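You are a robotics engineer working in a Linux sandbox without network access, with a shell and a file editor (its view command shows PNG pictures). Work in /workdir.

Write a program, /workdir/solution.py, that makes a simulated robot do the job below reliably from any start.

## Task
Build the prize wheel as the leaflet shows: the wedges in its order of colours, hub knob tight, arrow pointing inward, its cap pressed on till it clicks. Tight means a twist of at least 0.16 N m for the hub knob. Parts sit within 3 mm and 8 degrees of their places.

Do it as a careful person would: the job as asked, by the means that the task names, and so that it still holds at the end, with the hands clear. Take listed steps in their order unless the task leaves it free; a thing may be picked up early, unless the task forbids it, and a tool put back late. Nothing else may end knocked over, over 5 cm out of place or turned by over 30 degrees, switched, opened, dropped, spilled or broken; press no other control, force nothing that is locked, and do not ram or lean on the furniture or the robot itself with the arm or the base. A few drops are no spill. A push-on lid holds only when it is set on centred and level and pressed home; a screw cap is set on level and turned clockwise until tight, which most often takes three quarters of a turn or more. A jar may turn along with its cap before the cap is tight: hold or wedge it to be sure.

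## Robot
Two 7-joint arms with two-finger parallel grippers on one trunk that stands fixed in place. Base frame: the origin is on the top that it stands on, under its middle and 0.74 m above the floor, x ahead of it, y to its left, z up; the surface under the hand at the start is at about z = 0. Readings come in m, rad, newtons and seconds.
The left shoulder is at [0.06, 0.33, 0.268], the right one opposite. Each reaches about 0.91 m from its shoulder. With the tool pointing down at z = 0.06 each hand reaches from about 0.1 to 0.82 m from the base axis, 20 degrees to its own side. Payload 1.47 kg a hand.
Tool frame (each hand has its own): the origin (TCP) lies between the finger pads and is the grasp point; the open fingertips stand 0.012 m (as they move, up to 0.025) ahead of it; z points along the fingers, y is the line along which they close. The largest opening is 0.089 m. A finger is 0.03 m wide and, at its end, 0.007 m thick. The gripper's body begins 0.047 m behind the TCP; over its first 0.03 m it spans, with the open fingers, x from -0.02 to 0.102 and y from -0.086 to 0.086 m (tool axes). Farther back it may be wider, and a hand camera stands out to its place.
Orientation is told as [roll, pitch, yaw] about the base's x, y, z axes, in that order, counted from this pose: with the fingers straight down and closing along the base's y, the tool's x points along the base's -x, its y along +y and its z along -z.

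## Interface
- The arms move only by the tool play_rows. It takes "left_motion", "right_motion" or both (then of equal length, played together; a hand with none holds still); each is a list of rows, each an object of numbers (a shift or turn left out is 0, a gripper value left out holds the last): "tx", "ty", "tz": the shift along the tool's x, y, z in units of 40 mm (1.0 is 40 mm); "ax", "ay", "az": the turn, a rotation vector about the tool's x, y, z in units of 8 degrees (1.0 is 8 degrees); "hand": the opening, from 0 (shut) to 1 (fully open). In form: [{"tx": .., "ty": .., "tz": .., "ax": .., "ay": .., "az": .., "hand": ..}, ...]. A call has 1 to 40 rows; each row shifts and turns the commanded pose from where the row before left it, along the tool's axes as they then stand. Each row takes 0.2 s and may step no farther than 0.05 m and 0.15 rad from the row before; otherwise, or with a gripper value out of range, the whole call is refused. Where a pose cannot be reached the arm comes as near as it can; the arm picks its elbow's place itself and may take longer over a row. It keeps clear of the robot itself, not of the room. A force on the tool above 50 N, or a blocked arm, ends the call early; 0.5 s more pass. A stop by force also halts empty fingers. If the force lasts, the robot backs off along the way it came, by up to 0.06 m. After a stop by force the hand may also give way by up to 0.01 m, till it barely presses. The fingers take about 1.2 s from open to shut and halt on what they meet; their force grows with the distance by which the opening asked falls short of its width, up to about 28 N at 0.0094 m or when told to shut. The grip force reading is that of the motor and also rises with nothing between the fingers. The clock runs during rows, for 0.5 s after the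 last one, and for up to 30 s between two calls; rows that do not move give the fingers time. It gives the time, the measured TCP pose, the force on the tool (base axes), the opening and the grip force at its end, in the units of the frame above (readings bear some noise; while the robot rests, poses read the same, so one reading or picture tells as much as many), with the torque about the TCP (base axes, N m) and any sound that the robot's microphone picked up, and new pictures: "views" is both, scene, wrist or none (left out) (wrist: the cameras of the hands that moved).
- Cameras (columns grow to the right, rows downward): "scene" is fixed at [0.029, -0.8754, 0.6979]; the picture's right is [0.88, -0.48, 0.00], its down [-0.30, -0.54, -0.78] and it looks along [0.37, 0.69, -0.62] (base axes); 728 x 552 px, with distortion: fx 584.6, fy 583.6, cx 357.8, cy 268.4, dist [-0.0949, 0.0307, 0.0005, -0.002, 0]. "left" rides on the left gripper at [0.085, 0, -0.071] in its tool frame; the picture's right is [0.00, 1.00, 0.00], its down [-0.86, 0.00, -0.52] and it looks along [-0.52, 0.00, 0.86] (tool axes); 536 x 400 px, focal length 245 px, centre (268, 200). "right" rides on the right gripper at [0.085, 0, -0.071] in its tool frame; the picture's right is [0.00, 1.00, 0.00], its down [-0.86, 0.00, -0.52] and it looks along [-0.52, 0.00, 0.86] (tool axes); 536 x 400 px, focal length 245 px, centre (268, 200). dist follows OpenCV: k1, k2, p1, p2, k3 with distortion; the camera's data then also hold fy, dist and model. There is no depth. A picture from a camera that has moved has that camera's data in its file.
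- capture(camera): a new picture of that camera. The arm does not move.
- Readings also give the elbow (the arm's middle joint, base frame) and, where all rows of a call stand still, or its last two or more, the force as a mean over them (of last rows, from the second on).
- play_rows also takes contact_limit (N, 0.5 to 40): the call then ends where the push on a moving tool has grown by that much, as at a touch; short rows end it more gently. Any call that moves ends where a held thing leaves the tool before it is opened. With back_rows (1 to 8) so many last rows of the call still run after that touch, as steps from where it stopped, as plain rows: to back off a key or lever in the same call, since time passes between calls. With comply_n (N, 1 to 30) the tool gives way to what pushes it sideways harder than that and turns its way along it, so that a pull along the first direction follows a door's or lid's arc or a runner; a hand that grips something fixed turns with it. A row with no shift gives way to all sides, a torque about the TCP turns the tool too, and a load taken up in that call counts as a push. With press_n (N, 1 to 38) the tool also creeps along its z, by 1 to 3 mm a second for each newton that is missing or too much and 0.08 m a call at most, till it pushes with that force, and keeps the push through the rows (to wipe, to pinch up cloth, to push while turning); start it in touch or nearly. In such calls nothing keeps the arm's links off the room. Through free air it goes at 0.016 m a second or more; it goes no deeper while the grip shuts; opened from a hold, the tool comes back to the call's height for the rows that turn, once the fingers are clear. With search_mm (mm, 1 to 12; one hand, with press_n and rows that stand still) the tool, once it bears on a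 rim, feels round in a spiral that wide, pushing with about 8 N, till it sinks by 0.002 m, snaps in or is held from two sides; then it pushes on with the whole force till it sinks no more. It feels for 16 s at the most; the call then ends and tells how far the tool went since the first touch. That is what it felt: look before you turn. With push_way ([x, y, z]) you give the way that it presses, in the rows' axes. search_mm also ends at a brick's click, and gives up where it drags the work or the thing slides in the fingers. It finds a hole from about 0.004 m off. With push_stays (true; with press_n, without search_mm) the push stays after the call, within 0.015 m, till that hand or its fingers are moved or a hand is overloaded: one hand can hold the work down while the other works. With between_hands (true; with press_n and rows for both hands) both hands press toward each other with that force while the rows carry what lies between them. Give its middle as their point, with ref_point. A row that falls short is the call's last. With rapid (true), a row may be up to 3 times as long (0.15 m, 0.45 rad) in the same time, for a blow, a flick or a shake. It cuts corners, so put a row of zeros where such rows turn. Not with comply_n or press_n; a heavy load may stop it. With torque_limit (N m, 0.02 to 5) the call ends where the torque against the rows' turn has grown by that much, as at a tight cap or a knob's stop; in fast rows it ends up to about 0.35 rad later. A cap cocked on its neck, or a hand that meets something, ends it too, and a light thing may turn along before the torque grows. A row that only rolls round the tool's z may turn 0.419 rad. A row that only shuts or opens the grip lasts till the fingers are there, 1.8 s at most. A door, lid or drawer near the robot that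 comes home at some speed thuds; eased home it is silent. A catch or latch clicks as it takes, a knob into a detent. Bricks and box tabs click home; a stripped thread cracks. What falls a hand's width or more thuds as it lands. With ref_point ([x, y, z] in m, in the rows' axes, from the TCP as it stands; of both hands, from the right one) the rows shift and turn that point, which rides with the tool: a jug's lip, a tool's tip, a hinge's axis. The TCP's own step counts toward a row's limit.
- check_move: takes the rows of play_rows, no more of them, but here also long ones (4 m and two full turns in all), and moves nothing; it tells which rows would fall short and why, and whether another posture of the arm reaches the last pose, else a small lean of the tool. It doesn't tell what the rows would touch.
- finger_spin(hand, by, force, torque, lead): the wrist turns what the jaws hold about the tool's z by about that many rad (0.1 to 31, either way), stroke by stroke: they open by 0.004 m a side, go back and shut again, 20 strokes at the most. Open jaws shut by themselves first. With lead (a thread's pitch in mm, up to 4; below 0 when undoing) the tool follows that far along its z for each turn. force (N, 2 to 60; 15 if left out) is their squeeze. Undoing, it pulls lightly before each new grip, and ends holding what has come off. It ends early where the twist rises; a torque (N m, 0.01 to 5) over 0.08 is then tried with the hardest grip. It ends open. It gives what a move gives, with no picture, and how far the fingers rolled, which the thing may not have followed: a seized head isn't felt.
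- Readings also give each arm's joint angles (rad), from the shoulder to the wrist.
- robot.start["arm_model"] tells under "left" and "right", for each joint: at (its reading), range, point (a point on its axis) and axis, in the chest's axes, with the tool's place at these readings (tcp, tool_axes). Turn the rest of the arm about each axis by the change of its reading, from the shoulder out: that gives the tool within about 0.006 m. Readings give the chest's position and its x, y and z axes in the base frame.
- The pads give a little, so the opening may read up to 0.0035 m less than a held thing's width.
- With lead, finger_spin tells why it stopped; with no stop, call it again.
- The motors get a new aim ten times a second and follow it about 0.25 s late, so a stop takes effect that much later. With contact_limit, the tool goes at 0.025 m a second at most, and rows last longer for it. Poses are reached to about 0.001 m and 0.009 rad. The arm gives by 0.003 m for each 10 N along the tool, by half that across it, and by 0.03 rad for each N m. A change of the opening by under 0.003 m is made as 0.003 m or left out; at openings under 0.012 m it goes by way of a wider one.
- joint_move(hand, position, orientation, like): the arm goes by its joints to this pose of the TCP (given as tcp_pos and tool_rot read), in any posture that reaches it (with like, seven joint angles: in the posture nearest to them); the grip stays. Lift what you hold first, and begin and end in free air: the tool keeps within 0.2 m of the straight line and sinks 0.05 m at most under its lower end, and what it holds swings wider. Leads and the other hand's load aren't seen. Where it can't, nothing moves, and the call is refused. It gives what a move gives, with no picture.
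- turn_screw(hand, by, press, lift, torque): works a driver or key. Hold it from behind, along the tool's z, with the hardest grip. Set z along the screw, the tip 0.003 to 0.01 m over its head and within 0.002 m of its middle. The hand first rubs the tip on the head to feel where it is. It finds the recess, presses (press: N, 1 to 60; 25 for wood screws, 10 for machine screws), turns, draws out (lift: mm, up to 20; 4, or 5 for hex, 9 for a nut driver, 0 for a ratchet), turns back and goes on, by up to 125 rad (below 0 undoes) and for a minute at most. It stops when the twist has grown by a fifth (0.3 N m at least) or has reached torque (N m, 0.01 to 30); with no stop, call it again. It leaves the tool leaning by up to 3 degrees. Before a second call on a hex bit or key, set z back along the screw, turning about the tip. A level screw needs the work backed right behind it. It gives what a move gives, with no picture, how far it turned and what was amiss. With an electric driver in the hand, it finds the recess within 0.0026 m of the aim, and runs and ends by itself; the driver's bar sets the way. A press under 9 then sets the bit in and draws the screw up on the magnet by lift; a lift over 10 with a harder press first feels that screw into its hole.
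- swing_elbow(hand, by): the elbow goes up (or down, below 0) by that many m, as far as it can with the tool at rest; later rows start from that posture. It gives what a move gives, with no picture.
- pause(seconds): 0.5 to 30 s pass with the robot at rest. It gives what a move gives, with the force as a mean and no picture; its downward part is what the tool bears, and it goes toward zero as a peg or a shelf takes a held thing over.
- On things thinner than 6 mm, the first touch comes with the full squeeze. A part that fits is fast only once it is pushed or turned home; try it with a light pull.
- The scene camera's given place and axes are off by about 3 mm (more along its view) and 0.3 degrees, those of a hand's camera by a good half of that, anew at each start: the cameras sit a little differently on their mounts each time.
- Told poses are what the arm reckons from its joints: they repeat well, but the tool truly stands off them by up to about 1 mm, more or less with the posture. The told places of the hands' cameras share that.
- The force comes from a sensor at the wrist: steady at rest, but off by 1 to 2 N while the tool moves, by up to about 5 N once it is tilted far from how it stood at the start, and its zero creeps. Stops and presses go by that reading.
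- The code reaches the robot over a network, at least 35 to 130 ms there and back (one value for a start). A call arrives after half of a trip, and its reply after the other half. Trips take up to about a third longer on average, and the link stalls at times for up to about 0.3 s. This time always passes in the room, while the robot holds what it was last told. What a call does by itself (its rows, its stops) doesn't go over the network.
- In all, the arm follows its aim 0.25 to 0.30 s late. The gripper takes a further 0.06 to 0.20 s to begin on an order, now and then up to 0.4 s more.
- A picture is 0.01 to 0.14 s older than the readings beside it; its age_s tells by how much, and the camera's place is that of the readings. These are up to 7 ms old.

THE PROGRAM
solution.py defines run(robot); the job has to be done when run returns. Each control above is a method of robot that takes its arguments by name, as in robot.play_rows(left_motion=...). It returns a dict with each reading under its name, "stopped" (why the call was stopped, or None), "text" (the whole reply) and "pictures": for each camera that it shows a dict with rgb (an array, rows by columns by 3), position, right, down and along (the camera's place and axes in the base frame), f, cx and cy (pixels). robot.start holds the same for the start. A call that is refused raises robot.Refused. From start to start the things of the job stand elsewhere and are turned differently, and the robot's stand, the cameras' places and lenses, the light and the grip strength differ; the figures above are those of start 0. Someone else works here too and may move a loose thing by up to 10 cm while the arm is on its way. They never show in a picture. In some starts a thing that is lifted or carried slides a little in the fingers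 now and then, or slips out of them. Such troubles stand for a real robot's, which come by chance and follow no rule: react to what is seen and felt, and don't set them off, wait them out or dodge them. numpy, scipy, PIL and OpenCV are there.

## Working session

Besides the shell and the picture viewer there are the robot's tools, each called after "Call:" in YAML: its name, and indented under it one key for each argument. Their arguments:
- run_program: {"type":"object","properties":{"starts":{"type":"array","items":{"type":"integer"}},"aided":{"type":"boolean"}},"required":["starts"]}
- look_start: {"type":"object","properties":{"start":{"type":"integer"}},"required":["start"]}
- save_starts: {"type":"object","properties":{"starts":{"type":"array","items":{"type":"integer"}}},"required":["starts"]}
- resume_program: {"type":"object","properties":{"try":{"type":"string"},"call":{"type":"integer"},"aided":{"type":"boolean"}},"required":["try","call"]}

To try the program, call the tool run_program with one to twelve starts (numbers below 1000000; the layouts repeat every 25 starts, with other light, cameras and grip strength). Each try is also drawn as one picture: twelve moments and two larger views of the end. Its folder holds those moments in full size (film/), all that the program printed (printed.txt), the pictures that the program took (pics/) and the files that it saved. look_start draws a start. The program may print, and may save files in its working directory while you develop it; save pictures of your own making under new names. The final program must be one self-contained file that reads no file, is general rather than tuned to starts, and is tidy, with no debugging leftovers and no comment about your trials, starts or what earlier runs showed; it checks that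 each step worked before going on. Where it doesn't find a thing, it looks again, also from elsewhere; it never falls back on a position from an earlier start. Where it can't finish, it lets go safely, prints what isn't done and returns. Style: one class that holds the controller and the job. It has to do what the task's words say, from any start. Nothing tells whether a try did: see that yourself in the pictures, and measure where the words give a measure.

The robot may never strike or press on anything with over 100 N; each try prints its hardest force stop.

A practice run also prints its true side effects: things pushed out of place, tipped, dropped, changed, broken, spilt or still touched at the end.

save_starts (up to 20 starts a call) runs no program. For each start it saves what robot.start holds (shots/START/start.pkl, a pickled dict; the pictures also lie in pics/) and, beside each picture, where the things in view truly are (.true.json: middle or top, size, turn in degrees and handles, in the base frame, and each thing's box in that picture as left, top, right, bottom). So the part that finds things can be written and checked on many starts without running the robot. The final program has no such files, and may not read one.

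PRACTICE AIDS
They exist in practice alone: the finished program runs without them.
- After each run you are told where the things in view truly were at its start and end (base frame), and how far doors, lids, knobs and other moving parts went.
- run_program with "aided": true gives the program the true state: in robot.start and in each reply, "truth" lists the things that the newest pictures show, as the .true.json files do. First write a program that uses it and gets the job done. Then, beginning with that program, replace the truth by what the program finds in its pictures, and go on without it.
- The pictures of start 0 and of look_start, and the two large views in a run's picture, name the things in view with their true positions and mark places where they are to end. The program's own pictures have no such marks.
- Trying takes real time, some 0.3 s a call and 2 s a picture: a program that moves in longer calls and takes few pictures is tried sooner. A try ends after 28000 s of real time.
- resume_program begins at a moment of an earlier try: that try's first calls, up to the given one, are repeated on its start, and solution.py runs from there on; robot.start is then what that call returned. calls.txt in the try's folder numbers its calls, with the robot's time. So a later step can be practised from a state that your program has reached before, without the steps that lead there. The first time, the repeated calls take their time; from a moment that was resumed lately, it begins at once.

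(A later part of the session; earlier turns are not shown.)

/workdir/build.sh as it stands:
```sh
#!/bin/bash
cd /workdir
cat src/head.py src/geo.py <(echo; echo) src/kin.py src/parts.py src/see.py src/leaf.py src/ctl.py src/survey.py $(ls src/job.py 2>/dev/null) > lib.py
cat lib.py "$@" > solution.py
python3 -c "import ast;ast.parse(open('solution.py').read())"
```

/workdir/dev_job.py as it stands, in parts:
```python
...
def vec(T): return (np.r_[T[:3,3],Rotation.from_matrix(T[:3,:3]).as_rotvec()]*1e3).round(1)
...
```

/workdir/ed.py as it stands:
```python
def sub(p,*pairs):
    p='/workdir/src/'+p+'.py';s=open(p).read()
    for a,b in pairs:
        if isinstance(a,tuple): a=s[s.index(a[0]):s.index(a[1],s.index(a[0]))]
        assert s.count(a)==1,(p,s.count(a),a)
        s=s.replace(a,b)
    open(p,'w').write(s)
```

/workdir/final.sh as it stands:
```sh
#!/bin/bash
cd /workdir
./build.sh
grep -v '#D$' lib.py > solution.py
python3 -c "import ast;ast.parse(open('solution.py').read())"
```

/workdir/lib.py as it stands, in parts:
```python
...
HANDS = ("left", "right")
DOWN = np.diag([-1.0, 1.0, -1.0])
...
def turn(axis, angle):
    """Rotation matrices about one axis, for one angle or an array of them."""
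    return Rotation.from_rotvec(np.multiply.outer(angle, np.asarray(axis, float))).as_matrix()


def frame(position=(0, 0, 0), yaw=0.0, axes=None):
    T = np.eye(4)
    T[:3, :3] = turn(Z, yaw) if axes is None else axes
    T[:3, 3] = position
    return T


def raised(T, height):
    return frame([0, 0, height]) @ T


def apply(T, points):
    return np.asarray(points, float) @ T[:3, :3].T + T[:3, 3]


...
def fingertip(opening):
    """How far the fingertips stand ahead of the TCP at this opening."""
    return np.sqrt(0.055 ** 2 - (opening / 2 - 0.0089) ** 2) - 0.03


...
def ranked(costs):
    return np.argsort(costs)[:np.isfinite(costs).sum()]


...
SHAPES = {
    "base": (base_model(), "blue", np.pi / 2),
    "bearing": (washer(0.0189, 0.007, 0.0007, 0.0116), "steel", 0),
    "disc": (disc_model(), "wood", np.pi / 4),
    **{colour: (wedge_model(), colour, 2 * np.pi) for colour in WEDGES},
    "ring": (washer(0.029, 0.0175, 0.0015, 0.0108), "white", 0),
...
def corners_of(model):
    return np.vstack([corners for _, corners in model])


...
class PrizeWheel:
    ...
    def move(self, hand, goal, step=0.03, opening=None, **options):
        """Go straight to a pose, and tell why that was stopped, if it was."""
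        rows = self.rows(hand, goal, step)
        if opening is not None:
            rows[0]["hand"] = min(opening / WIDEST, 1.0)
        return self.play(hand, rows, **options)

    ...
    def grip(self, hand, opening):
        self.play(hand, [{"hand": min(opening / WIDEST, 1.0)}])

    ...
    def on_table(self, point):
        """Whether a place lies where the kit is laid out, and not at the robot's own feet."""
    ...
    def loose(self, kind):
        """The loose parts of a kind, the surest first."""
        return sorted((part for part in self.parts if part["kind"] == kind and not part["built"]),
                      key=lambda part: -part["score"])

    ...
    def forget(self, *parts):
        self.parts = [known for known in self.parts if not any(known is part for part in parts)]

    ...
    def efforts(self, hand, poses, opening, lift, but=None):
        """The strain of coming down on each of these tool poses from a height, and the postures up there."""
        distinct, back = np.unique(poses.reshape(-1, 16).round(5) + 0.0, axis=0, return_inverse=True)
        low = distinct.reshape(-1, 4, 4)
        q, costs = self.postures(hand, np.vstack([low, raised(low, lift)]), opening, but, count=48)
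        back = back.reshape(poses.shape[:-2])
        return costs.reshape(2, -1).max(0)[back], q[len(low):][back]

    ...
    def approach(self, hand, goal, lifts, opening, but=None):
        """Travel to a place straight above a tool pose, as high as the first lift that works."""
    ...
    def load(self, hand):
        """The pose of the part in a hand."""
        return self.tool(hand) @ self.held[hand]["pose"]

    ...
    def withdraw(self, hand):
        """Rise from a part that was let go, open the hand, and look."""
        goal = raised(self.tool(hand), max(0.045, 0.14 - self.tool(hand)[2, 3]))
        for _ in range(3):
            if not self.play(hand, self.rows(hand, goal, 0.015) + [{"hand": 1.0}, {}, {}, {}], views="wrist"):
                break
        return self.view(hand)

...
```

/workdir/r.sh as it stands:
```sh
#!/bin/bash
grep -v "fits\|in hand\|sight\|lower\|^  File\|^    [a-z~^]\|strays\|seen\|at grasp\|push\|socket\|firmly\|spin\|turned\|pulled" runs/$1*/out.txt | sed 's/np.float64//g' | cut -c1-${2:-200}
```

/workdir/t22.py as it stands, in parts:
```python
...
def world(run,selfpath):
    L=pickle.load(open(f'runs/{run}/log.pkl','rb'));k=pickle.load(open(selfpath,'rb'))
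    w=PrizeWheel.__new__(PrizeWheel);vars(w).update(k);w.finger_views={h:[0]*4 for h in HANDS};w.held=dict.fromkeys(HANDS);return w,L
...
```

View /workdir/tmp/a.png

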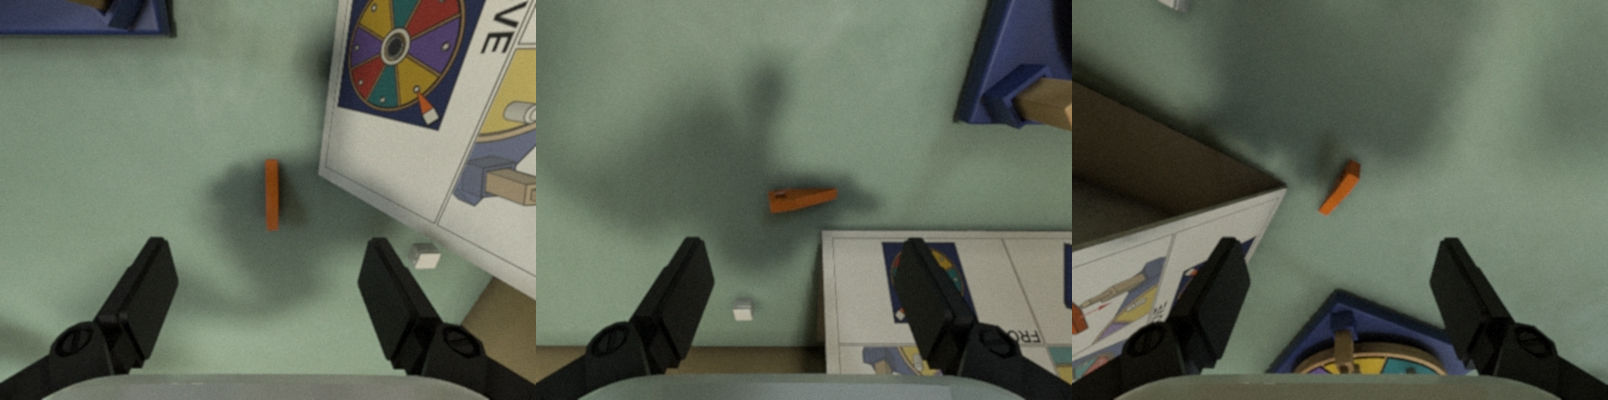

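```bash
cd /workdir && cat > tmp/e1.py <<'E'
from ed import sub
sub('job',
('''        else:
            raise RuntimeError(f"the {part['kind']} lies where it cannot be gripped")
''','''        else:
            return self.nudge(part)
'''),
('''    def in_hand(self, hand, view):
''','''    def nudge(self, part):
        """Tip a part that cannot be gripped over with the shut fingers, or push it along to where there is room."""
        corners = apply(part["pose"], corners_of(SHAPES[part["kind"]][0]))
        level = max(corners[:, 2].max() - 0.006, corners[:, 2].min() + 0.003)
        upper = corners[corners[:, 2] > level]
        options = []
        for lean, yaw in product((0, 0.4), np.arange(24) * np.pi / 12):
            way = frame([*upper[:, :2].mean(0), level + 0.015 * np.sin(lean)], yaw)
            across = apply(inv(way), corners)[:, 1]
            for side in (1, -1):
                stops = side * ((side * across).min() + np.array([-0.016, 0.012, 0.035]))
                poses = [way @ frame(stop * Y, axes=DOWN @ turn(Y, lean)) @ frame(-fingertip(0) * Z) for stop in stops]
                if self.on_table(poses[2][:3, 3]):
                    options.append((200 * np.ptp(across) + 2 * lean, poses))
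        dislikes, poses = np.array([cost for cost, _ in options]), np.array([poses for _, poses in options])
        costs = np.concatenate([dislikes + self.efforts(hand, poses[:, 0], 0, 0.06)[0]
                                + self.efforts(hand, poses[:, 1:], 0, 0.06, part)[0].mean(1) for hand in HANDS])
        for k in ranked(costs)[:8]:
            hand, (start, end, _) = HANDS[k // len(poses)], poses[k % len(poses)]
            print(f"t={self.state['t']} c{len(LOG)} nudge", hand, round(costs[k], 2), vec(start), vec(end))  #D
            if self.approach(hand, start, (0.08, 0.06), 0):
                self.grip(hand, 0)
                self.move(hand, raised(start, 0.03), 0.02)
                if not self.move(hand, start, 0.005, contact_limit=5):
                    self.move(hand, end, 0.004, contact_limit=5)
                self.last_seen, self.astray = end[:3, 3], True
                self.forget(part)
                self.withdraw(hand)
                return
        raise RuntimeError(f"the {part['kind']} lies where the fingers cannot get at it")

    def in_hand(self, hand, view):
'''))
E
PYTHONPATH=. python3 tmp/e1.py && ./build.sh dev_job.py && cat > t32.py <<'E'
from t22 import *
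import time
np.set_printoptions(precision=3,suppress=True,linewidth=200)
w,L=world('037_start117','runs/037_start117/self369.pkl');w.state=L[389][2]
w.forget(*w.loose('arrow'))
v=np.array([553,-167.2,12.9,-1351.8,-1083.5,1401.2])/1e3
T=frame(v[:3],axes=Rotation.from_rotvec(v[3:]).as_matrix())
part={'kind':'arrow','pose':T,'score':2,'built':False};w.parts.append(part)
w.approach=lambda *a,**k:False
t=time.time()
try: w.nudge(part)
except RuntimeError as e: print(e,time.time()-t)
for c in range(370,390): print(c,L[c][0],L[c][2] and L[c][2].get('t'))
E
python3 t32.py; sed -n 365,392p runs/037_start117/calls.txt | cut -c1-120
```

```text
t=835.3 c0 nudge right 2.89 [  526.1  -165.2    43.5  2221.4 -2221.4    -0. ] [  554.1  -165.2    43.5  2221.4 -2221.4    -0. ]
t=835.3 c0 nudge left 2.97 [  526.1  -165.2    43.5  2221.4 -2221.4    -0. ] [  554.1  -165.2    43.5  2221.4 -2221.4    -0. ]
t=835.3 c0 nudge left 3.1 [  569.4  -165.2    43.5  2221.4 -2221.4    -0. ] [  541.4  -165.2    43.5  2221.4 -2221.4    -0. ]
t=835.3 c0 nudge right 3.11 [  569.4  -165.2    43.5  2221.4 -2221.4    -0. ] [  541.4  -165.2    43.5  2221.4 -2221.4    -0. ]
t=835.3 c0 nudge right 3.39 [  569.4  -174.7    47.4 -2001.7 -2001.7  -405.8] [  541.4  -174.7    47.4 -2001.7 -2001.7  -405.8]
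t=835.3 c0 nudge right 3.55 [  526.1  -174.7    47.4 -2001.7 -2001.7  -405.8] [  554.1  -174.7    47.4 -2001.7 -2001.7  -405.8]
t=835.3 c0 nudge left 3.6 [  569.4  -155.8    47.4  2001.7 -2001.7   405.8] [  541.4  -155.8    47.4  2001.7 -2001.7   405.8]
t=835.3 c0 nudge right 3.61 [  569.4  -155.8    47.4  2001.7 -2001.7   405.8] [  541.4  -155.8    47.4  2001.7 -2001.7   405.8]
the arrow lies where the fingers cannot get at it 0.38670849800109863
370 joint_move 801.4
371 check_move None
372 play_rows 803.2
373 play_rows 804.7
374 play_rows 806.2
375 play_rows 807.9
376 play_rows 809.6
377 joint_move 812.2
378 play_rows 813.9
379 play_rows 815.6
380 play_rows 817.7
381 joint_move 820.1
382 play_rows 821.0
383 joint_move 823.6
384 play_rows 824.5
385 joint_move 827.2
386 play_rows 828.0
387 joint_move 831.4
388 joint_move 834.4
389 play_rows 835.3
365 789.3 s play_rows
366 790.2 s play_rows
367 793.9 s play_rows
368 795.1 s play_rows
369 798.6 s play_rows
370 801.4 s joint_move
371 801.5 s check_move
372 803.2 s play_rows
373 804.7 s play_rows
374 806.2 s play_rows
375 807.9 s play_rows
376 809.6 s play_rows
377 812.2 s joint_move
378 813.9 s play_rows
379 815.6 s play_rows
380 817.7 s play_rows
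381 820.1 s joint_move
382 821.0 s play_rows
383 823.6 s joint_move
384 824.5 s play_rows
385 827.2 s joint_move
386 828.0 s play_rows
387 831.4 s joint_move
388 834.4 s joint_move
389 835.3 s play_rows
390 848.4 s play_rows
```

```bash
cd /workdir && cat > tmp/e1.py <<'E'
from ed import sub
sub('job',
('''        level = max(corners[:, 2].max() - 0.006, corners[:, 2].min() + 0.003)
        upper = corners[corners[:, 2] > level]
        options = []
''','''        level, options = corners[:, 2].min() + 0.6 * np.ptp(corners[:, 2]), []
'''),
('''frame([*upper[:, :2].mean(0), level''','''frame([*corners[:, :2].mean(0), level'''))
E
PYTHONPATH=. python3 tmp/e1.py && ./build.sh dev_job.py && python3 t32.py | head -3 && cat > t33.py <<'E'
import pickle,numpy as np
L=pickle.load(open('runs/037_start117/log.pkl','rb'));k=pickle.load(open('runs/037_start117/self369.pkl','rb'))
r=L[380][2];k['stamp']=(r['t'],r['left_tcp_pos'],r['right_tcp_pos']);k['parts']=[p for p in k['parts'] if p['kind']!='arrow'];k['astray']=True;k['last_seen']=np.array([.5217,-.1446,.1347])
pickle.dump(k,open('runs/037_start117/self380.pkl','wb'))
E
python3 t33.py
```

```text
t=835.3 c0 nudge left 3.03 [  526.1  -151.2    39.6  2221.4 -2221.4    -0. ] [  554.1  -151.2    39.6  2221.4 -2221.4    -0. ]
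t=835.3 c0 nudge right 3.04 [  526.1  -151.2    39.6  2221.4 -2221.4    -0. ] [  554.1  -151.2    39.6  2221.4 -2221.4    -0. ]
t=835.3 c0 nudge left 3.16 [  569.4  -151.2    39.6  2221.4 -2221.4    -0. ] [  541.4  -151.2    39.6  2221.4 -2221.4    -0. ]
```

Call:
resume_program:
  try: "037_start117"
  call: 380

```text
start 117: the program ran to its end; ended at 1021 s after 106 calls; force stops 0; side effects: none; picture: runs/038_start117/film.png
truly, at the start (base frame, m): wheel base middle [0.363, 0.085, 0.042], turned -90.0 degrees; thrust bearing middle [0.064, -0.141, 0.006], turned -79.0 degrees; wheel disc middle [0.397, -0.222, 0.015], turned -74.0 degrees; teal wedge middle [0.172, 0.269, 0.013], turned 39.0 degrees; yellow wedge middle [0.144, 0.483, 0.013], turned -83.0 degrees; purple wedge middle [0.347, 0.579, 0.013], turned -76.0 degrees; red wedge middle [0.135, 0.145, 0.013], turned 5.0 degrees; teal wedge middle [0.62, 0.497, 0.013], turned 166.0 degrees; yellow wedge middle [0.528, 0.383, 0.013], turned -75.0 degrees; purple wedge middle [0.316, 0.292, 0.013], turned -115.0 degrees; red wedge middle [0.402, 0.446, 0.013], turned 132.0 degrees; keeper ring middle [0.131, 0.042, 0.006], turned 130.0 degrees; brass spacer middle [0.181, -0.134, 0.005], turned 72.0 degrees; pointer post middle [0.523, 0.144, 0.037], turned -100.0 degrees; pointer arrow middle [0.539, -0.42, 0.005], turned 134.0 degrees; hub knob middle [0.718, -0.376, 0.014], turned -71.0 degrees
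truly, at the end (base frame, m): wheel base middle [0.362, 0.085, 0.042], turned -90.0 degrees; wheel disc middle [0.363, 0.086, 0.047], turned 0.0 degrees; teal wedge middle [0.363, 0.146, 0.051], turned 91.0 degrees; yellow wedge middle [0.405, 0.044, 0.051], turned -45.0 degrees; purple wedge middle [0.424, 0.087, 0.051], turned 0.0 degrees; red wedge middle [0.32, 0.043, 0.051], turned -134.0 degrees; teal wedge middle [0.363, 0.025, 0.051], turned -90.0 degrees; yellow wedge middle [0.32, 0.129, 0.051], turned 136.0 degrees; purple wedge middle [0.302, 0.086, 0.051], turned -179.0 degrees; red wedge middle [0.406, 0.129, 0.051], turned 45.0 degrees; keeper ring middle [0.362, 0.086, 0.052], turned 82.0 degrees; brass spacer middle [0.363, 0.086, 0.067], turned 118.0 degrees; pointer post middle [0.462, -0.014, 0.057], turned -135.0 degrees; pointer arrow middle [0.448, 0.0, 0.077], turned -45.0 degrees; hub knob middle [0.362, 0.085, 0.087], turned -7.0 degrees; pointer cap middle [0.462, -0.014, 0.091], turned -45.0 degrees
resumed (np.float64(0.0003162277660168382), '/workdir/runs/037_start117/self380.pkl')
wall 380 cpu 35 built 17
```

```bash
cd /workdir && ./r.sh 038
```

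```text
   looked for arrow 2 [] [[0.545, -0.148], [0.545, -0.148]]
      any 11.9/0.86/89 11.7/0.85/88 11.4/0.84/88 11.3/0.83/88 11.2/0.83/88 10.8/0.84/90 10.6/0.84/91 10.5/0.83/91 8.7/0.72/88 8.6/0.71/88
   examined arrow 0.86 [  553.2  -167.3    12.7 -1352.3 -1087.6  1402.3] 89
t=836.2 c10 nudge left 3.06 [  526.1  -151.3    39.3  2221.4 -2221.4    -0. ] [  554.1  -151.3    39.3  2221.4 -2221.4    -0. ]
   looked for arrow 22 [] [[0.561, -0.157], [0.561, -0.158]]
      any 9.8/0.75/1 9.8/0.75/1 9.8/0.74/1 9.7/0.74/1 9.7/0.74/1 9.6/0.74/1 9.6/0.74/1 9.5/0.74/2 9.0/0.72/0 6.2/0.59/9
   examined arrow 0.75 [ 561.5 -167.4    0.9   13.3   20.2 1701.7] 1
t=886.7 c31 arrow left 1.8 direct lean 0.0 yaw 0.0
STOPPED 40 joint_move stopped (left hand): the held thing left the tool; the commanded pose is now the measured one
   LOST arrow [  536.2  -109.5   142.4  2644.  -1681.     12. ] 
   looked for arrow 46 [] [[0.55, -0.124], [0.551, -0.125]]
      any 11.0/0.84/2 11.0/0.83/2 10.8/0.83/2 10.7/0.81/5 10.7/0.80/5 10.5/0.81/4 10.4/0.80/4 9.7/0.77/2 7.8/0.67/9 6.8/0.63/20
   examined arrow 0.84 [ 553.5 -135.7    0.9  -24.9  -22.7 1940.9] 2
t=936.2 c54 arrow right 1.95 direct lean 0.0 yaw 0.0
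   shows arrow 0.61 0.87 [-0.6 -0.4 -0.4 -0.   0.   4.6] 95
t=970.6 c74 cap right 2.79 direct lean -0.2 yaw -1.57
   shows cap 0.72 0.64 [-0.4  0.6  0.4  0.   0.  -1.3] 78
   LEAN 0.82 [ 0.2 -0.4  0. ]
The prize wheel is built.
```

View /workdir/runs/038_start117/film.png

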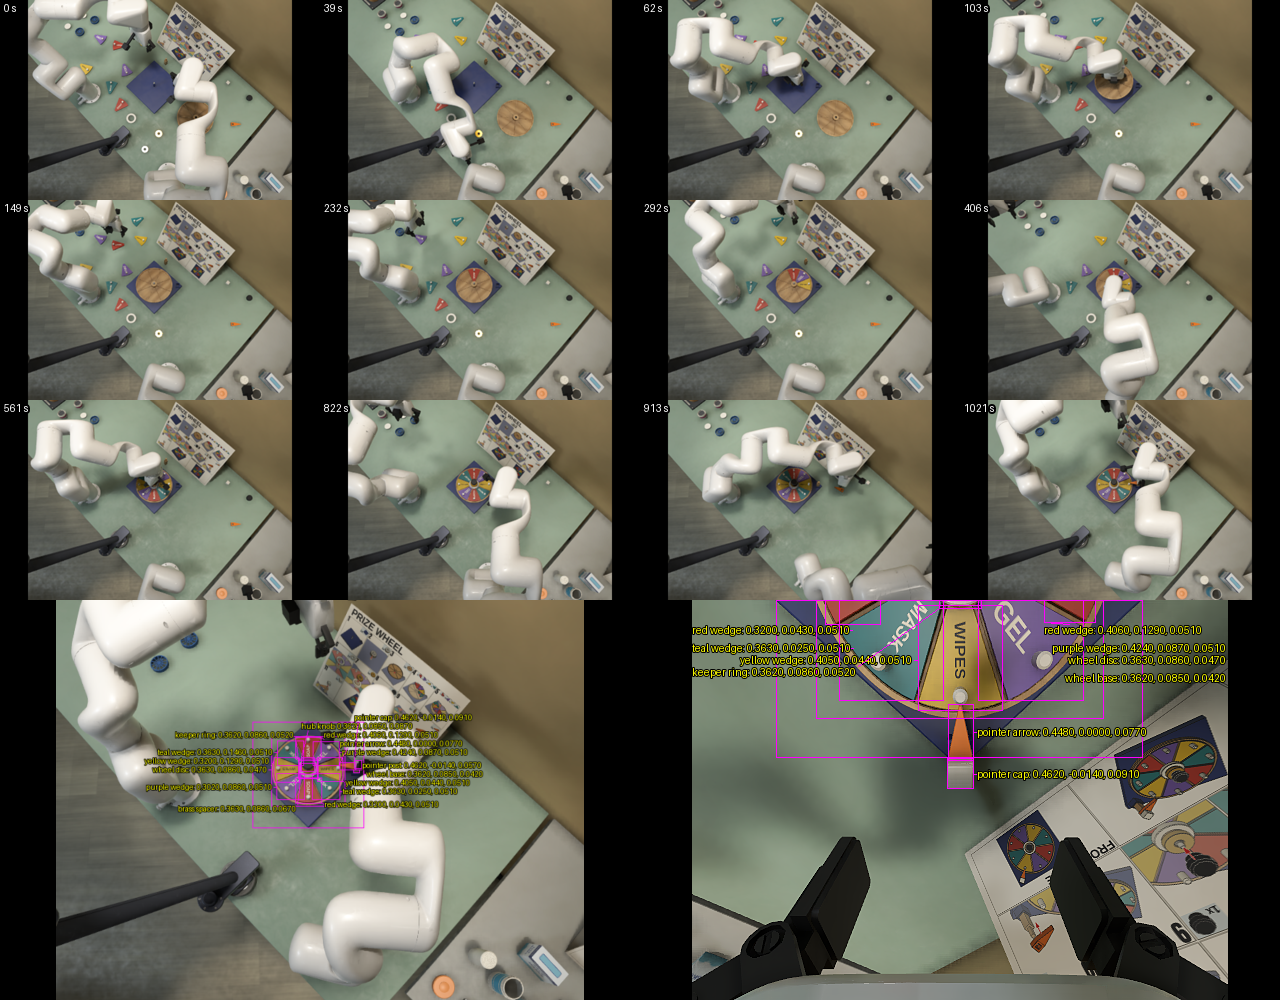

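```bash
cd /workdir && cp -r src src_v4 && ./final.sh && wc solution.py && awk 'length>120' solution.py | wc -l && grep -n "LOG\|dev_\|vec(\|show(\|traceback\|open(\|pickle\|print(" solution.py; python3 -m pyflakes solution.py 2>&1 | head; cat src/geo.py | head -230
```

```text
 1923 12054 99057 solution.py
0
49:    return Rotation.from_rotvec(np.multiply.outer(angle, np.asarray(axis, float))).as_matrix()
207:    return T @ frame(change[:3], axes=Rotation.from_rotvec(change[3:]).as_matrix())
969:        spin = Rotation.from_matrix(change[:3, :3]).as_rotvec()
971:        shifts = change[:3, 3] @ Rotation.from_rotvec(np.outer(np.arange(count), spin / count)).as_matrix()
1916:            print("The prize wheel is built.")
1918:            print(f"Stopped, because {trouble}. Not fitted: {', '.join(self.wanted())}.")
python3.13: No module named pyflakes
# Poses, and models made of edges

def turn(axis, angle):
    """Rotation matrices about one axis, for one angle or an array of them."""
    return Rotation.from_rotvec(np.multiply.outer(angle, np.asarray(axis, float))).as_matrix()


def frame(position=(0, 0, 0), yaw=0.0, axes=None):
    T = np.eye(4)
    T[:3, :3] = turn(Z, yaw) if axes is None else axes
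    T[:3, 3] = position
    return T


def raised(T, height):
    return frame([0, 0, height]) @ T


def apply(T, points):
    return np.asarray(points, float) @ T[:3, :3].T + T[:3, 3]


def yaw_of(T):
    return np.arctan2(T[1, 0], T[0, 0])


def wrap(angle, period=2 * np.pi):
    return (angle + period / 2) % period - period / 2


def circle(radius, centre=(0, 0), count=48):
    a = np.arange(count) * 2 * np.pi / count
    return np.c_[np.cos(a), np.sin(a)] * radius + centre


def square(side, centre=(0, 0), yaw=0.0):
    a = yaw + np.pi / 4 + np.arange(4) * np.pi / 2
    return np.c_[np.cos(a), np.sin(a)] * side / np.sqrt(2) + centre


def line(start, end, face_a, face_b, step):
    """Samples of the edge between two faces, as rows of point, tangent and both normals."""
    start, end = np.asarray(start, float), np.asarray(end, float)
    length = norm(end - start)
    count = max(1, int(length / step))
    share = (np.arange(count) + 0.5) / count
    rest = np.r_[(end - start) / length, face_a, face_b]
    return np.c_[start + np.outer(share, end - start), np.tile(rest, (count, 1))]


def prism(outline, low, high, step=0.002, foot=True, crisp=True, holes=(), bores=()):
    """An upright convex solid, with holes from above and bores from below: its edges and its corners.

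    The top edges of one that is not crisp count only where they are part of its outline.
    """
    edges = [line([*a, low], [*b, low], -Z, -Z, step)
             for ring in bores for a, b in zip(ring, np.roll(ring, -1, axis=0))]
    for ring, outer in [(outline, True)] + [(hole[::-1], False) for hole in holes]:
        ahead = np.roll(ring, -1, axis=0)
        normals = np.cross(np.c_[ahead - ring, np.zeros(len(ring))], Z)
        normals /= norm(normals, axis=1)[:, None]
        for a, b, n, before in zip(ring, ahead, normals, np.roll(normals, 1, axis=0)):
            edges.append(line([*a, high], [*b, high], n, Z if crisp else 0.1 * Z, step))
            if outer and foot:
                edges.append(line([*a, low], [*b, low], n, -Z, step))
            if outer:
                edges.append(line([*a, low + 0.001], [*a, high - 0.001], n, before, step))
    corners = np.vstack([np.c_[outline, np.full(len(outline), z)] for z in (low, high)])
    return np.vstack(edges), corners


def encloses(corners, points, margin):
    """Which of these points lie within a prism, by at least a margin."""
    outline = corners[:len(corners) // 2]
    inward = np.cross(Z, np.roll(outline, -1, axis=0) - outline)
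    depth = np.einsum("nmi,mi->nm", points[:, None] - outline, inward / norm(inward, axis=1)[:, None]).min(1)
    return (depth > margin) & (points[:, 2] > corners[0, 2] + margin) & (points[:, 2] < corners[-1, 2] - margin)


# Fitting models to pictures

def project(view, points):
    """Pixel positions of points in the base frame; far outside for those behind the camera."""
    local = (np.asarray(points, float) - view["pose"][:3, 3]) @ view["pose"][:3, :3]
    depth = np.maximum(local[..., 2], 1e-4)
    x, y = local[..., 0] / depth, local[..., 1] / depth
    k1, k2, p1, p2, k3 = view["dist"]
    if k1:
        r = np.minimum(x * x + y * y, 2.0)
        gain = 1 + r * (k1 + r * (k2 + r * k3))
        x, y = (x * gain + 2 * p1 * x * y + p2 * (r + 2 * x * x),
                y * gain + 2 * p2 * x * y + p1 * (r + 2 * y * y))
    return np.clip(np.stack([x, y], -1) * view["focal"] + view["centre"], -2e3, 2e3)


def unproject(view, pixels, height):
    """Where the rays through these pixels meet a level plane; NaN where they do not."""
    K = np.diag([*view["focal"], 1.0])
    K[:2, 2] = view["centre"]
    flat = cv2.undistortPoints(np.asarray(pixels, float).reshape(-1, 1, 2), K, view["dist"])
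    rays = np.c_[flat[:, 0], np.ones(len(flat))] @ view["pose"][:3, :3].T
    eye = view["pose"][:3, 3]
    return eye + rays * ((height - eye[2]) / np.where(rays[:, 2] < -0.05, rays[:, 2], np.nan))[:, None]


def sample(image, pixels):
    """Bilinear values at an array of pixel positions; zero outside the image."""
    flat = np.asarray(pixels, np.float32).reshape(-1, 2)
    padded = np.resize(flat, (-(-len(flat) // 1024), 1024, 2))
    values = cv2.remap(image, padded, None, cv2.INTER_LINEAR)
    return values.reshape(-1, *image.shape[2:])[:len(flat)].reshape(pixels.shape[:-1] + image.shape[2:])


def paint(mask, view, corners, value=1):
    hull = cv2.convexHull(np.round(project(view, corners)).astype(np.int32))
    cv2.fillConvexPoly(mask, hull, value)


def visible_edges(model, T, view, crease=0.5):
    """The edge samples of a model at pose T that this view shows: its outline, and creases this crisp."""
    eye = apply(inv(T), view["pose"][:3, 3])
    mask = view["hidden"].copy()
    found = []
    for edges, corners in model[::-1] if eye[2] > 0 else model:
        sight = eye - edges[:, :3]
        front_a = np.sum(sight * edges[:, 6:9], 1) > 0
        front_b = np.sum(sight * edges[:, 9:12], 1) > 0
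        seen = edges[(front_a != front_b) | (front_a & (np.abs(edges[:, 11]) > crease))]
        if len(seen):
            free = 1 - cv2.dilate(mask, np.ones((5, 5), np.uint8))
            found.append(seen[sample(free, project(view, apply(T, seen[:, :3]))) > 0])
        if len(corners):
            paint(mask, view, apply(T, corners))
    return np.vstack(found) if found else np.zeros((0, 12))


def edge_normals(view, T, edges):
    """Pixel positions of edge samples and the unit normals of the edges there."""
    uv = project(view, apply(T, edges[:, :3]))
    along = project(view, apply(T, edges[:, :3] + 1e-4 * edges[:, 3:6])) - uv
    along /= norm(along, axis=1)[:, None] + 1e-12
    return uv, along[:, ::-1] * [1, -1]


def trace(view, uv, normal, reach):
    """Signed distance along each normal to the clearest colour step nearby, and its strength."""
    steps = np.arange(-reach - 0.5, reach + 0.6, 0.5)
    spots = uv[:, None] + steps[None, :, None] * normal[:, None]
    along = normal[:, None, ::-1] * [1, -1]
    slope = sum(sample(view["du"], spots + k * along) * normal[:, None, :1]
                + sample(view["dv"], spots + k * along) * normal[:, None, 1:] for k in (-1, 0, 1))
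    strength = norm(slope, axis=2) / 3
    left, mid, right = strength[:, :-2], strength[:, 1:-1], strength[:, 2:]
    merit = np.where((mid > left) & (mid >= right), mid, 0) * np.exp(-0.7 * (steps[1:-1] / reach) ** 2)
    rows, best = np.arange(len(uv)), merit.argmax(1)
    a, b, c = left[rows, best], mid[rows, best], right[rows, best]
    offset = steps[1:-1][best] + 0.25 * np.clip((a - c) / np.minimum(a - 2 * b + c, -1e-6), -1, 1)
    return offset, np.where(merit[rows, best] > 0, b, 0)


def nudged(T, change):
    """T shifted and turned about its own origin, by a change given in its own axes."""
    return T @ frame(change[:3], axes=Rotation.from_rotvec(change[3:]).as_matrix())


def refine(model, T, views, spread, reaches=(4, 3, 2, 2)):
    """Fit a model's edges to the pictures, held near T by a spread for each of its six freedoms.

    Gives the pose and the share of the visible edges that the pictures confirm.
    """
    spread, change, support = np.asarray(spread, float), np.zeros(6), 0.0
    for reach in reaches:
        now, rows = nudged(T, change), []
        for view in views:
            edges = visible_edges(model, now, view)
            if len(edges):
                uv, normal = edge_normals(view, now, edges)
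                slopes = [np.sum((project(view, apply(nudged(T, change + 1e-5 * unit), edges[:, :3]))
                                  - uv) * normal, 1) / 1e-5 for unit in np.eye(6)]
                rows.append(np.c_[np.transpose(slopes), np.transpose(trace(view, uv, normal, reach))])
        if sum(map(len, rows)) < 8:
            return T, 0.0
        rows = np.vstack(rows)
        J, offset, strength = rows[:, :6] * spread, rows[:, 6], rows[:, 7]
        trust, step = np.clip((strength - FAINT_EDGE) / 6, 0, 1), np.zeros(6)
        for scale in np.array([1, 0.6, 0.4, 0.3, 0.25, 0.25]) * reach:
            weight = trust / (1 + ((offset - J @ step) / scale) ** 2) ** 2
            step = np.linalg.solve((J.T * weight) @ J + np.eye(6), (J.T * weight) @ offset - change / spread)
        change = change + step * spread
        support = np.mean((np.abs(offset - J @ step) < 0.9) & (strength > FAINT_EDGE))
    return nudged(T, change), support


def best_match(model, poses, shifts, views):
    """Of these poses, each with all of these shifts, the one whose edges lie best on those of the pictures."""
    best = (-1.0, poses[0])
    for T in poses:
        total, count = np.zeros(len(shifts)), 10
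        for view in views:
            edges = visible_edges(model, T, view, 0.05)
            edges = edges[::len(edges) // 100 + 1]
            if len(edges):
                normal = edge_normals(view, T, edges)[1]
                uv = project(view, apply(T, edges[:, :3]) + shifts[:, None])
                slope = norm(sample(view["du"], uv) * normal[:, :1] + sample(view["dv"], uv) * normal[:, 1:], axis=2)
                total, count = total + np.sum(slope / (slope + 8), 1), count + len(edges)
        if total.max() / count > best[0]:
            best = (total.max() / count, frame(shifts[total.argmax()]) @ T)
    return best[1]


def search(model, T, views, radius, turns=(0.0,)):
    """The best match on a level grid of shifts and turns round T."""
    pixel = min(norm(view["pose"][:3, 3] - T[:3, 3]) / view["focal"][0] for view in views)
    ticks = np.linspace(-radius, radius, 2 * int(np.clip(radius / (1.5 * pixel), 1, 12)) + 1)
    shifts = np.stack(np.meshgrid(ticks, ticks, [0.0]), -1).reshape(-1, 3) @ T[:3, :3].T
    return best_match(model, [T @ frame(yaw=angle) for angle in turns], shifts, views)


def locate(model, T, view, radius, spread):
    """The pose of an upright model near T in one view, and the support for it; the spread is that of its place."""
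    return refine(model, search(model, T, [view], radius), [view], [*spread, FIXED, FIXED, 0.01], (2, 2))
```

```bash
cd /workdir && grep -v '#D$' src/see.py; grep -v '#D$' src/leaf.py; sed -n 1,60p src/kin.py
```

```text
# Seeing parts

def tints(rgb):
    """Log red and log blue against green, and log brightness."""
    logs = np.log(cv2.GaussianBlur(rgb.astype(np.float32), (0, 0), 0.8) + 6)
    return np.dstack([logs[..., 0] - logs[..., 1], logs[..., 2] - logs[..., 1], logs.mean(2)])


def table_tint(rgb):
    """The green table's tint in a picture, which tells the camera's colour cast."""
    values = tints(rgb)[::4, ::4].reshape(-1, 3)
    values, tint = values[values[:, 2] > 3.8], np.array([-0.11, -0.13])
    for width in (0.16, 0.12, 0.08, 0.06, 0.05, 0.04):
        weight = np.exp(-np.sum((values[:, :2] - tint) ** 2, 1) / (2 * width ** 2))
        tint = weight @ values[:, :2] / weight.sum()
    return tint


def prepare(picture, cast):
    """A picture's lens, its colours without the camera's cast, and its colour slopes."""
    values = tints(picture["rgb"])
    chroma = values[..., :2] - cast.astype(np.float32)
    off_table = norm(chroma - TABLE_TINT, axis=2)
    table = values[..., 2][off_table < 0.05]
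    opponents = cv2.GaussianBlur(picture["rgb"].astype(np.float32), (0, 0), 0.6) @ OPPONENT_COLOURS
    return {"rgb": picture["rgb"], "dist": np.array(picture.get("dist", [0] * 5), float),
            "focal": np.array([picture["f"], picture.get("fy", picture["f"])]),
            "centre": np.array([picture["cx"], picture["cy"]]) - 0.5,
            "hue": np.degrees(np.arctan2(chroma[..., 1], chroma[..., 0])), "saturation": norm(chroma, axis=2),
            "off table": off_table, "light": values[..., 2] - (np.median(table) if len(table) > 500 else 4.8),
            "du": cv2.Sobel(opponents, -1, 1, 0, scale=1 / 8), "dv": cv2.Sobel(opponents, -1, 0, 1, scale=1 / 8),
            "hidden": np.zeros(off_table.shape, np.uint8)}


def hide_fingers(view, opening):
    outline = ((0, 0), (0.008, 0), (0, 0.055), (0.012, 0.035), (0.02, 0.055))
    for side in (1, -1):
        paint(view["hidden"], view, apply(view["tool"], [[x, side * (opening / 2 + y), fingertip(opening) - z]
                                                         for x in (-0.016, 0.016) for y, z in outline]))
    view["hidden"][int(view["centre"][1] + 0.49 * view["focal"][1]):] = 1


def colour_mask(view, colour):
    (first, last), (palest, fullest), (darkest, lightest) = COLOURS[colour]
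    mask = (((view["hue"] - first) % 360 <= last - first) & (palest <= view["saturation"])
            & (view["saturation"] < fullest) & (darkest < view["light"]) & (view["light"] < lightest))
    if colour == "brass":
        mask |= (view["light"] > 0.35) & (view["saturation"] < palest)
    return (mask & (view["off table"] > OFF_TABLE) & (view["hidden"] == 0)).astype(np.uint8)


def corners_of(model):
    return np.vstack([corners for _, corners in model])


def placed(model, T):
    """A model moved to a pose, to be fitted as one with others."""
    return [(np.c_[apply(T, edges[:, :3]), (edges[:, 3:].reshape(-1, 3) @ T[:3, :3].T).reshape(-1, 9)],
             apply(T, corners)) for edges, corners in model]


def silhouette(model, T, view):
    mask = np.zeros_like(view["hidden"])
    for _, corners in model:
        if len(corners):
            paint(mask, view, apply(T, corners))
    return mask & (1 - view["hidden"])


def without(view, mask):
    return {**view, "hidden": view["hidden"] | mask}


def grown(mask, by):
    """A mask grown by some pixels, or shrunk by them."""
    return (cv2.dilate if by > 0 else cv2.erode)(mask, np.ones((2 * abs(by) + 1,) * 2, np.uint8))


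def middle(mask):
    moments = cv2.moments(mask, True)
    return np.array([moments["m10"], moments["m01"]]) / max(moments["m00"], 1)


def blobs(mask):
    """The filled outlines of the patches in a mask, as masks of their own."""
    mask = cv2.morphologyEx(mask.astype(np.uint8), cv2.MORPH_OPEN, np.ones((3, 3), np.uint8))
    return [cv2.fillPoly(np.zeros_like(mask), [outline], 1)
            for outline in cv2.findContours(mask, cv2.RETR_CCOMP, cv2.CHAIN_APPROX_SIMPLE)[0]
            if cv2.contourArea(outline, True) < -25]


def overlap(a, b):
    return cv2.countNonZero(a & b) / max(cv2.countNonZero(a | b), 1)


def cover(kind, blob, view):
    """The pose of a part on the table whose silhouette covers a patch best, and how well."""
    model, _, period = SHAPES[kind]
    corners = corners_of(model)
    height = model[0][1][:, 2].max() / 2
    aim = unproject(view, middle(blob), height)[0]
    best = (0.0, None)
    if np.isnan(aim).any():
        return best
    for yaw in np.linspace(0, period, int(period / 0.2) + 1, endpoint=False):
        T = frame([*aim[:2], 0], yaw) @ frame([*-corners[:, :2].mean(0), 0])
        for _ in range(4 if kind in ("base", "disc") else 2):
            shape = silhouette(model, T, view)
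            if not 0.25 < cv2.countNonZero(shape) / cv2.countNonZero(blob) < 4:
                break
            T = frame(np.nan_to_num(aim - unproject(view, middle(shape), height)[0])) @ T
        else:
            best = max(best, (overlap(silhouette(model, T, view), blob), T), key=lambda item: item[0])
        if best[1] is None and yaw > 0.3:
            break
    return best


def in_sight(view, points, distance):
    """Which of these points a view shows from nearby, with some free room round them."""
    around = points[:, None] + np.c_[circle(0.025, count=4), np.zeros(4)]
    return ((sample(1 - view["hidden"], project(view, around)) > 0).all(1)
            & (norm(points - view["pose"][:3, 3], axis=1) < distance))


def shown_share(model, T, view):
    """How much of a part the view would show."""
    corners = apply(T, corners_of(model))
    return sample(1 - view["hidden"], project(view, corners)).mean()


def recognise(kind, T, view):
    """The pose near T at which a view shows a part, and the support for it: nil without the part's colour."""
    model, colour, period = SHAPES[kind]
    outline = model[:1] if kind == "base" else model
    turns = np.linspace(-0.4, 0.4, 31) if kind == "disc" else np.linspace(-0.2, 0.2, 7) if period else [0.0]
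    T = search(outline, T, [view], 0.007, turns)
    T, support = refine(outline, T, [view], [0.004, 0.004, 0.0004, FIXED, FIXED, 0.1 if period else FIXED], (3, 2, 2))
    shape = silhouette(model, T, view)
    tinted = cv2.countNonZero(shape & colour_mask(view, colour)) / max(cv2.countNonZero(shape), 1)
    shown = shown_share(outline, T, view) > (0.45 if kind in ("base", "disc") else 0.8)
    return T, support * (shown and tinted > 0.2)


def held_pose(kind, before, view):
    """Where a view shows a part that was at a pose in the fingers, and may since have slid down or tipped."""
    model, _, period = SHAPES[kind]
    spin, sway = 0.03 if period else FIXED, 0.05 if kind in WEDGES else 0.003
    T, support = refine(model, before, [view], [0.001, 0.001, 0.0003, 0.003, 0.003, spin], (4, 3, 2, 2))
    pivot = frame(apply(before, [0, 0, GRIPS[kind][1] + 0.004]))
    tips = product(np.linspace(-0.48, 0.48, 17), np.linspace(-0.2, 0.2, 9)) if kind in WEDGES else [(0.0, 0.0)]
    poses = [pivot @ frame(axes=turn(view["tool"][:3, 1], tilt)) @ inv(pivot) @ before @ frame(yaw=yaw)
             for tilt, yaw in tips]
    slid = best_match(model, poses, np.outer(np.linspace(-0.012, 0.004, 33), Z), [view])
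    slid, more = refine(model, slid, [view], [0.0004, 0.0004, 0.003, sway, sway, spin], (3, 2, 2))
    differs = norm((slid - T)[:3, 3]) > 0.0015 or slid[:3, 2] @ before[:3, 2] < np.cos(0.08)
    # A slide down looks much like a shift toward the camera, and is the likelier of the two.
    handicap = -0.3 if norm((T - before)[:2, 3]) > 0.0011 else 0.15 if (slid - before)[2, 3] > 0.002 else 0.0
    return (slid, more) if differs and more > support + handicap else (T, support)


def attitudes(kind):
    """Rotations that cover all the ways in which a part may lie."""
    k = np.arange(110 if kind in REVERSIBLE else 200)
    heading, tilt = turn(Z, 2.4 * k), turn(Y, np.arccos(1 - k / 100))
    return np.vstack([heading @ tilt @ heading.transpose(0, 2, 1) @ turn(Z, spin)
                      for spin in np.arange(0, SHAPES[kind][2] or 0.1, np.pi / 12)])


def any_pose(kind, views, choices, near):
    """The pose of a part that lies in whatever way and is one of the patches in each view, and its support."""
    model, axes, ways = SHAPES[kind][0], attitudes(kind), circle(1, count=16)
    corners = corners_of(model)
    extents = [[(np.argwhere(patch)[:, ::-1] @ ways.T).max(0) for patch in patches] for patches in choices]
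    extents = np.array([np.hstack(choice) for choice in product(*extents)])
    origins = -axes @ corners.mean(0)
    for _ in range(2):
        points = near + origins[:, None] + corners @ axes.transpose(0, 2, 1)
        misfit = extents - np.hstack([(project(view, points) @ ways.T).max(1) for view in views])[:, None]
        slopes = np.vstack([ways @ (project(view, near + 1e-3 * np.eye(3)) - project(view, near)).T / 1e-3
                            for view in views])
        shifts = misfit @ np.linalg.pinv(slopes).T
        errors = np.abs(misfit - shifts @ slopes.T).mean(2)
        middles = near + shifts[np.arange(len(axes)), errors.argmin(1)]
        best = np.argsort(errors.min(1))[:200]
        near = middles[best[0]]
    fits, grid = [], np.mgrid[-3:4, -3:4, -3:4].reshape(3, -1).T * 0.0015
    spread = [0.005] * 3 + [0.2, 0.2, 0.2 if SHAPES[kind][2] else FIXED]
    for k in best:
        T = best_match(model, [frame(middles[k] + origins[k], axes=axes[k])], grid, views)
        T, support = refine(model, T, views, spread, (5, 4, 3, 2, 2))
        fits.append((np.sqrt(sum(len(visible_edges(model, T, view)) for view in views)) * (support - 0.3), T, support))
    return max(fits, key=lambda fit: fit[0])[1:]


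def patches_of(view, colour):
    """The patches in a view that may be a thing of this colour."""
    free, mask = view["hidden"] == 0, colour_mask(view, colour)
    patches = [blob for blob in blobs((view["off table"] > OFF_TABLE) & free)
               if cv2.countNonZero(blob & mask) > 0.3 * cv2.countNonZero(blob)]
    layers = [mask] + [(view["light"] < dark) & free for dark in (-0.5, -0.85, -1.2) if colour == "black"]
    for blob in [blob for layer in layers for blob in blobs(layer)]:
        if colour == "blue":  # The wheel leaves only the rim of the base in view.
            blob = cv2.fillConvexPoly(blob, cv2.convexHull(cv2.findNonZero(blob)), 1) & free
        if all(overlap(blob, seen) < 0.8 for seen in patches):
            patches.append(blob)
    return patches


def sightings(view, kinds, wanted):
    """Yield kind, pose and score of what looks like these kinds of part, upright at places that are wanted."""
    for kind in kinds:
        model, colour, _ = SHAPES[kind]
        for blob in patches_of(view, colour):
            if wanted(unproject(view, middle(blob), 0)[0]):
                fit, T = cover(kind, blob, view)
                T, support = recognise(kind, T, view) if fit > 0.45 else (T, 0)
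                if support:
                    yield kind, T, support * overlap(silhouette(model, T, view), blob) ** 0.5


def inside(part, another):
    """Whether the middle of one part lies within another's outline."""
    point = apply(inv(another["pose"]) @ part["pose"], SHAPES[part["kind"]][0][0][1].mean(0))
    outline = cv2.convexHull(SHAPES[another["kind"]][0][0][1][:, :2].astype(np.float32))
    return cv2.pointPolygonTest(outline, (float(point[0]), float(point[1])), True) > -0.008


# Reading the leaflet

def leaflet_match(poses, views):
    """How well the leaflet's blank paper, blue prints and surroundings agree with the pictures."""
    blank = [(u, s) for u in (0.195, 0.14, 0.11, -0.025, -0.06, -0.175, -0.195) for s in (0.06, 0.16, 0.26)]
    blank += [(u, 0.95) for u in np.linspace(-0.19, -0.01, 6)] + [(-0.18, 0.38), (-0.19, 0.5), (-0.14, 0.52)]
    printed = [(u - 0.1215, s + 0.155) for u in (-0.025, 0, 0.025) for s in (-0.08, 0, 0.08)]
    printed += [(0.07, 0.13), (0.04, 0.12), (0.04, 0.22), (0.015, 0.17), (0.165, 0.73), (0.08, 0.65)]
    around = [(u, -0.04) for u in np.linspace(-0.2, 0.2, 9)]
    around += [(u, s) for u in (-0.228, 0.228) for s in np.linspace(0.05, 0.95, 7)]
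    points = leaflet_points(blank + printed + around)
    points = np.einsum("nij,mj->nmi", poses[:, :3, :3], points) + poses[:, None, :3, 3]
    groups = np.repeat(np.eye(3), [len(blank), len(printed), len(around)], axis=0)
    total, count = 0.0, 4.0
    for view in views:
        layers = np.dstack([colour_mask(view, "white"), colour_mask(view, "print"), 1 - view["hidden"]])
        layers = cv2.blur(layers.astype(np.float32), (3, 3))
        paper, ink, seen = np.moveaxis(sample(layers, project(view, points)), -1, 0)
        total = total + np.c_[paper @ groups[:, 0], ink @ groups[:, 1], (seen - paper) @ groups[:, 2]]
        count = count + seen @ groups
    return np.prod(total / count, axis=1) ** (1 / 3)


def find_leaflet(views, near):
    """The leaflet's pose, facing a place on the table, and how sure that is."""
    grid = np.mgrid[-1.3:1.31:0.06, 0.1:0.42:0.015, -0.2:0.21:0.015].reshape(3, -1).T
    for step in (1, 0.4, 0.15):
        poses = np.tile(np.eye(4), (len(grid), 1, 1))
        poses[:, :3, :3] = turn(Z, grid[:, 0])
        poses[:, :2, 3] = near[:2] + np.einsum("nij,nj->ni", poses[:, :2, :2], grid[:, 1:])
        match = leaflet_match(poses, views)
        best = np.argsort(-match)[:6]
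        finer = np.mgrid[-2:3, -2:3, -2:3].reshape(3, -1).T * [0.024, 0.006, 0.006] * step
        grid = (grid[best, None] + finer).reshape(-1, 3)
    T, support = refine(LEAFLET, poses[best[0]], views, [0.01, 0.01, 1e-4, 1e-4, 1e-4, 0.03], (8, 5, 3, 2))
    return T, match[best[0]] * support


def read_colours(views, leaflet):
    """The colours in the leaflet's view from above, clockwise from its upper left, if they are clear."""
    angle, radius = np.meshgrid(np.pi * (0.75 - np.arange(8) / 4), [0.014, 0.018, 0.025], indexing="ij")
    spots = np.stack([-0.1215 - radius * np.cos(angle), 0.155 + radius * np.sin(angle) / 0.302], -1)
    shifts = np.mgrid[-4:5, -4:5].reshape(2, -1, 1, 1).transpose(1, 2, 3, 0) * [0.002, 0.002 / 0.302]
    best = (0.6, None)
    for view in views:
        masks = np.dstack([colour_mask({**view, "hidden": 0}, colour) for colour in WEDGES]).astype(np.float32)
        for shares in sample(masks, project(view, apply(leaflet, leaflet_points(spots + shifts)))).mean(2):
            order = shares.argmax(1)
            if len(set(order[:4])) == 4 and (order[:4] == order[4:]).all() and shares.max(1).min() > best[0]:
                best = (shares.max(1).min(), [WEDGES[k] for k in order])
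    return best[1]


# The arms, and the room that they take

def fingertip(opening):
    """How far the fingertips stand ahead of the TCP at this opening."""
    return np.sqrt(0.055 ** 2 - (opening / 2 - 0.0089) ** 2) - 0.03


def arm_geometry(model, chest):
    """An arm's links as they lie with all its joints at zero."""
    R, shift, points, axes = np.eye(3), np.array(chest, float), [], []
    for axis, point, angle in zip(np.array(model["axis"]), np.array(model["point"]), model["at"]):
        points.append(R @ point + shift)
        axes.append(R @ axis)
        back = turn(axis / norm(axis), -angle)
        shift, R = shift + R @ (point - back @ point), R @ back
    links = np.diff([points[1], points[3], points[4], R @ model["tcp"] + shift], axis=0) * [1, 0, 1]
    return {"shoulder": points[1], "links": links, "sign": np.round(np.sum(axes, 1)),
            "limits": np.array(model["range"])}


def forward(arm, postures):
    """For rows of joint angles: the tool's poses, and balls (centre, radius) that enclose the links."""
    q, (upper, fore, hand) = np.atleast_2d(postures) * arm["sign"], arm["links"]
    A = turn(Z, q[:, 0]) @ turn(Y, q[:, 1]) @ turn(Z, q[:, 2])
    B = A @ turn(Y, q[:, 3])
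    C = B @ turn(Z, q[:, 4]) @ turn(Y, q[:, 5])
    elbow = arm["shoulder"] + A @ upper
    wrist = elbow + B @ fore
    tool = np.tile(np.eye(4), (len(q), 1, 1))
    tool[:, :3, :3], tool[:, :3, 3] = C @ turn(Z, q[:, 6] + np.pi), wrist + C @ hand
    centres = [arm["shoulder"] + A @ (upper * [0, 0, share]) for share in (0.4, 0.7)] + [elbow]
    centres += [elbow + B @ (fore * [1, 0, share]) for share in (0.2, 0.45, 0.7)]
    centres += [wrist, wrist + C @ (hand * X)]
    radii = np.tile([0.075, 0.06, 0.085, 0.055, 0.055, 0.06, 0.06, 0.06], (len(q), 1))
    return tool, np.dstack([np.stack(centres, 1), radii])


def inverse(arm, poses, count=90):
    """Joint angles for these tool poses, for many places of the elbow, and the pose that each is for."""
    upper, fore, hand = arm["links"]
    index = np.repeat(np.arange(len(poses)), count)
    roll = np.tile(np.linspace(0, 2 * np.pi, count, endpoint=False), len(poses))
    x, y, z, tcp = np.moveaxis(poses[index, :3], -1, 0)
    x6 = np.cos(roll)[:, None] * x + np.sin(roll)[:, None] * y
    wrist = tcp - hand[2] * z - hand[0] * x6 - arm["shoulder"]
    with np.errstate(invalid="ignore"):
        q4 = np.arccos((np.sum(wrist ** 2, 1) - upper @ upper - fore @ fore) / (2 * norm(upper) * norm(fore)))
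        q4 += np.arctan2(upper[0], upper[2]) - np.arctan2(fore[0], fore[2])
        across = upper[0] * np.cos(q4) - upper[2] * np.sin(q4) + fore[0]
        along = upper[0] * np.sin(q4) + upper[2] * np.cos(q4) + fore[2]
        a, b = np.sum(wrist * x6, 1), np.sum(wrist * z, 1)
        q6 = np.arctan2(-a, b) - np.arccos(along / np.hypot(a, b))
    z5 = np.cos(q6)[:, None] * z - np.sin(q6)[:, None] * x6
    x5 = np.cross(np.cross(z, x6), z5)
    x4 = (wrist - along[:, None] * z5) / across[:, None]
    y4 = np.cross(z5, x4)
    z3 = np.cos(q4)[:, None] * z5 - np.sin(q4)[:, None] * x4
    q = np.c_[np.arctan2(z3[:, 1], z3[:, 0]), np.arccos(np.clip(z3[:, 2], -1, 1)),
              np.arctan2(y4[:, 2], -np.cross(y4, z3)[:, 2]), q4,
              np.arctan2(np.sum(x5 * y4, 1), np.sum(x5 * x4, 1)), q6, np.pi - roll]
```

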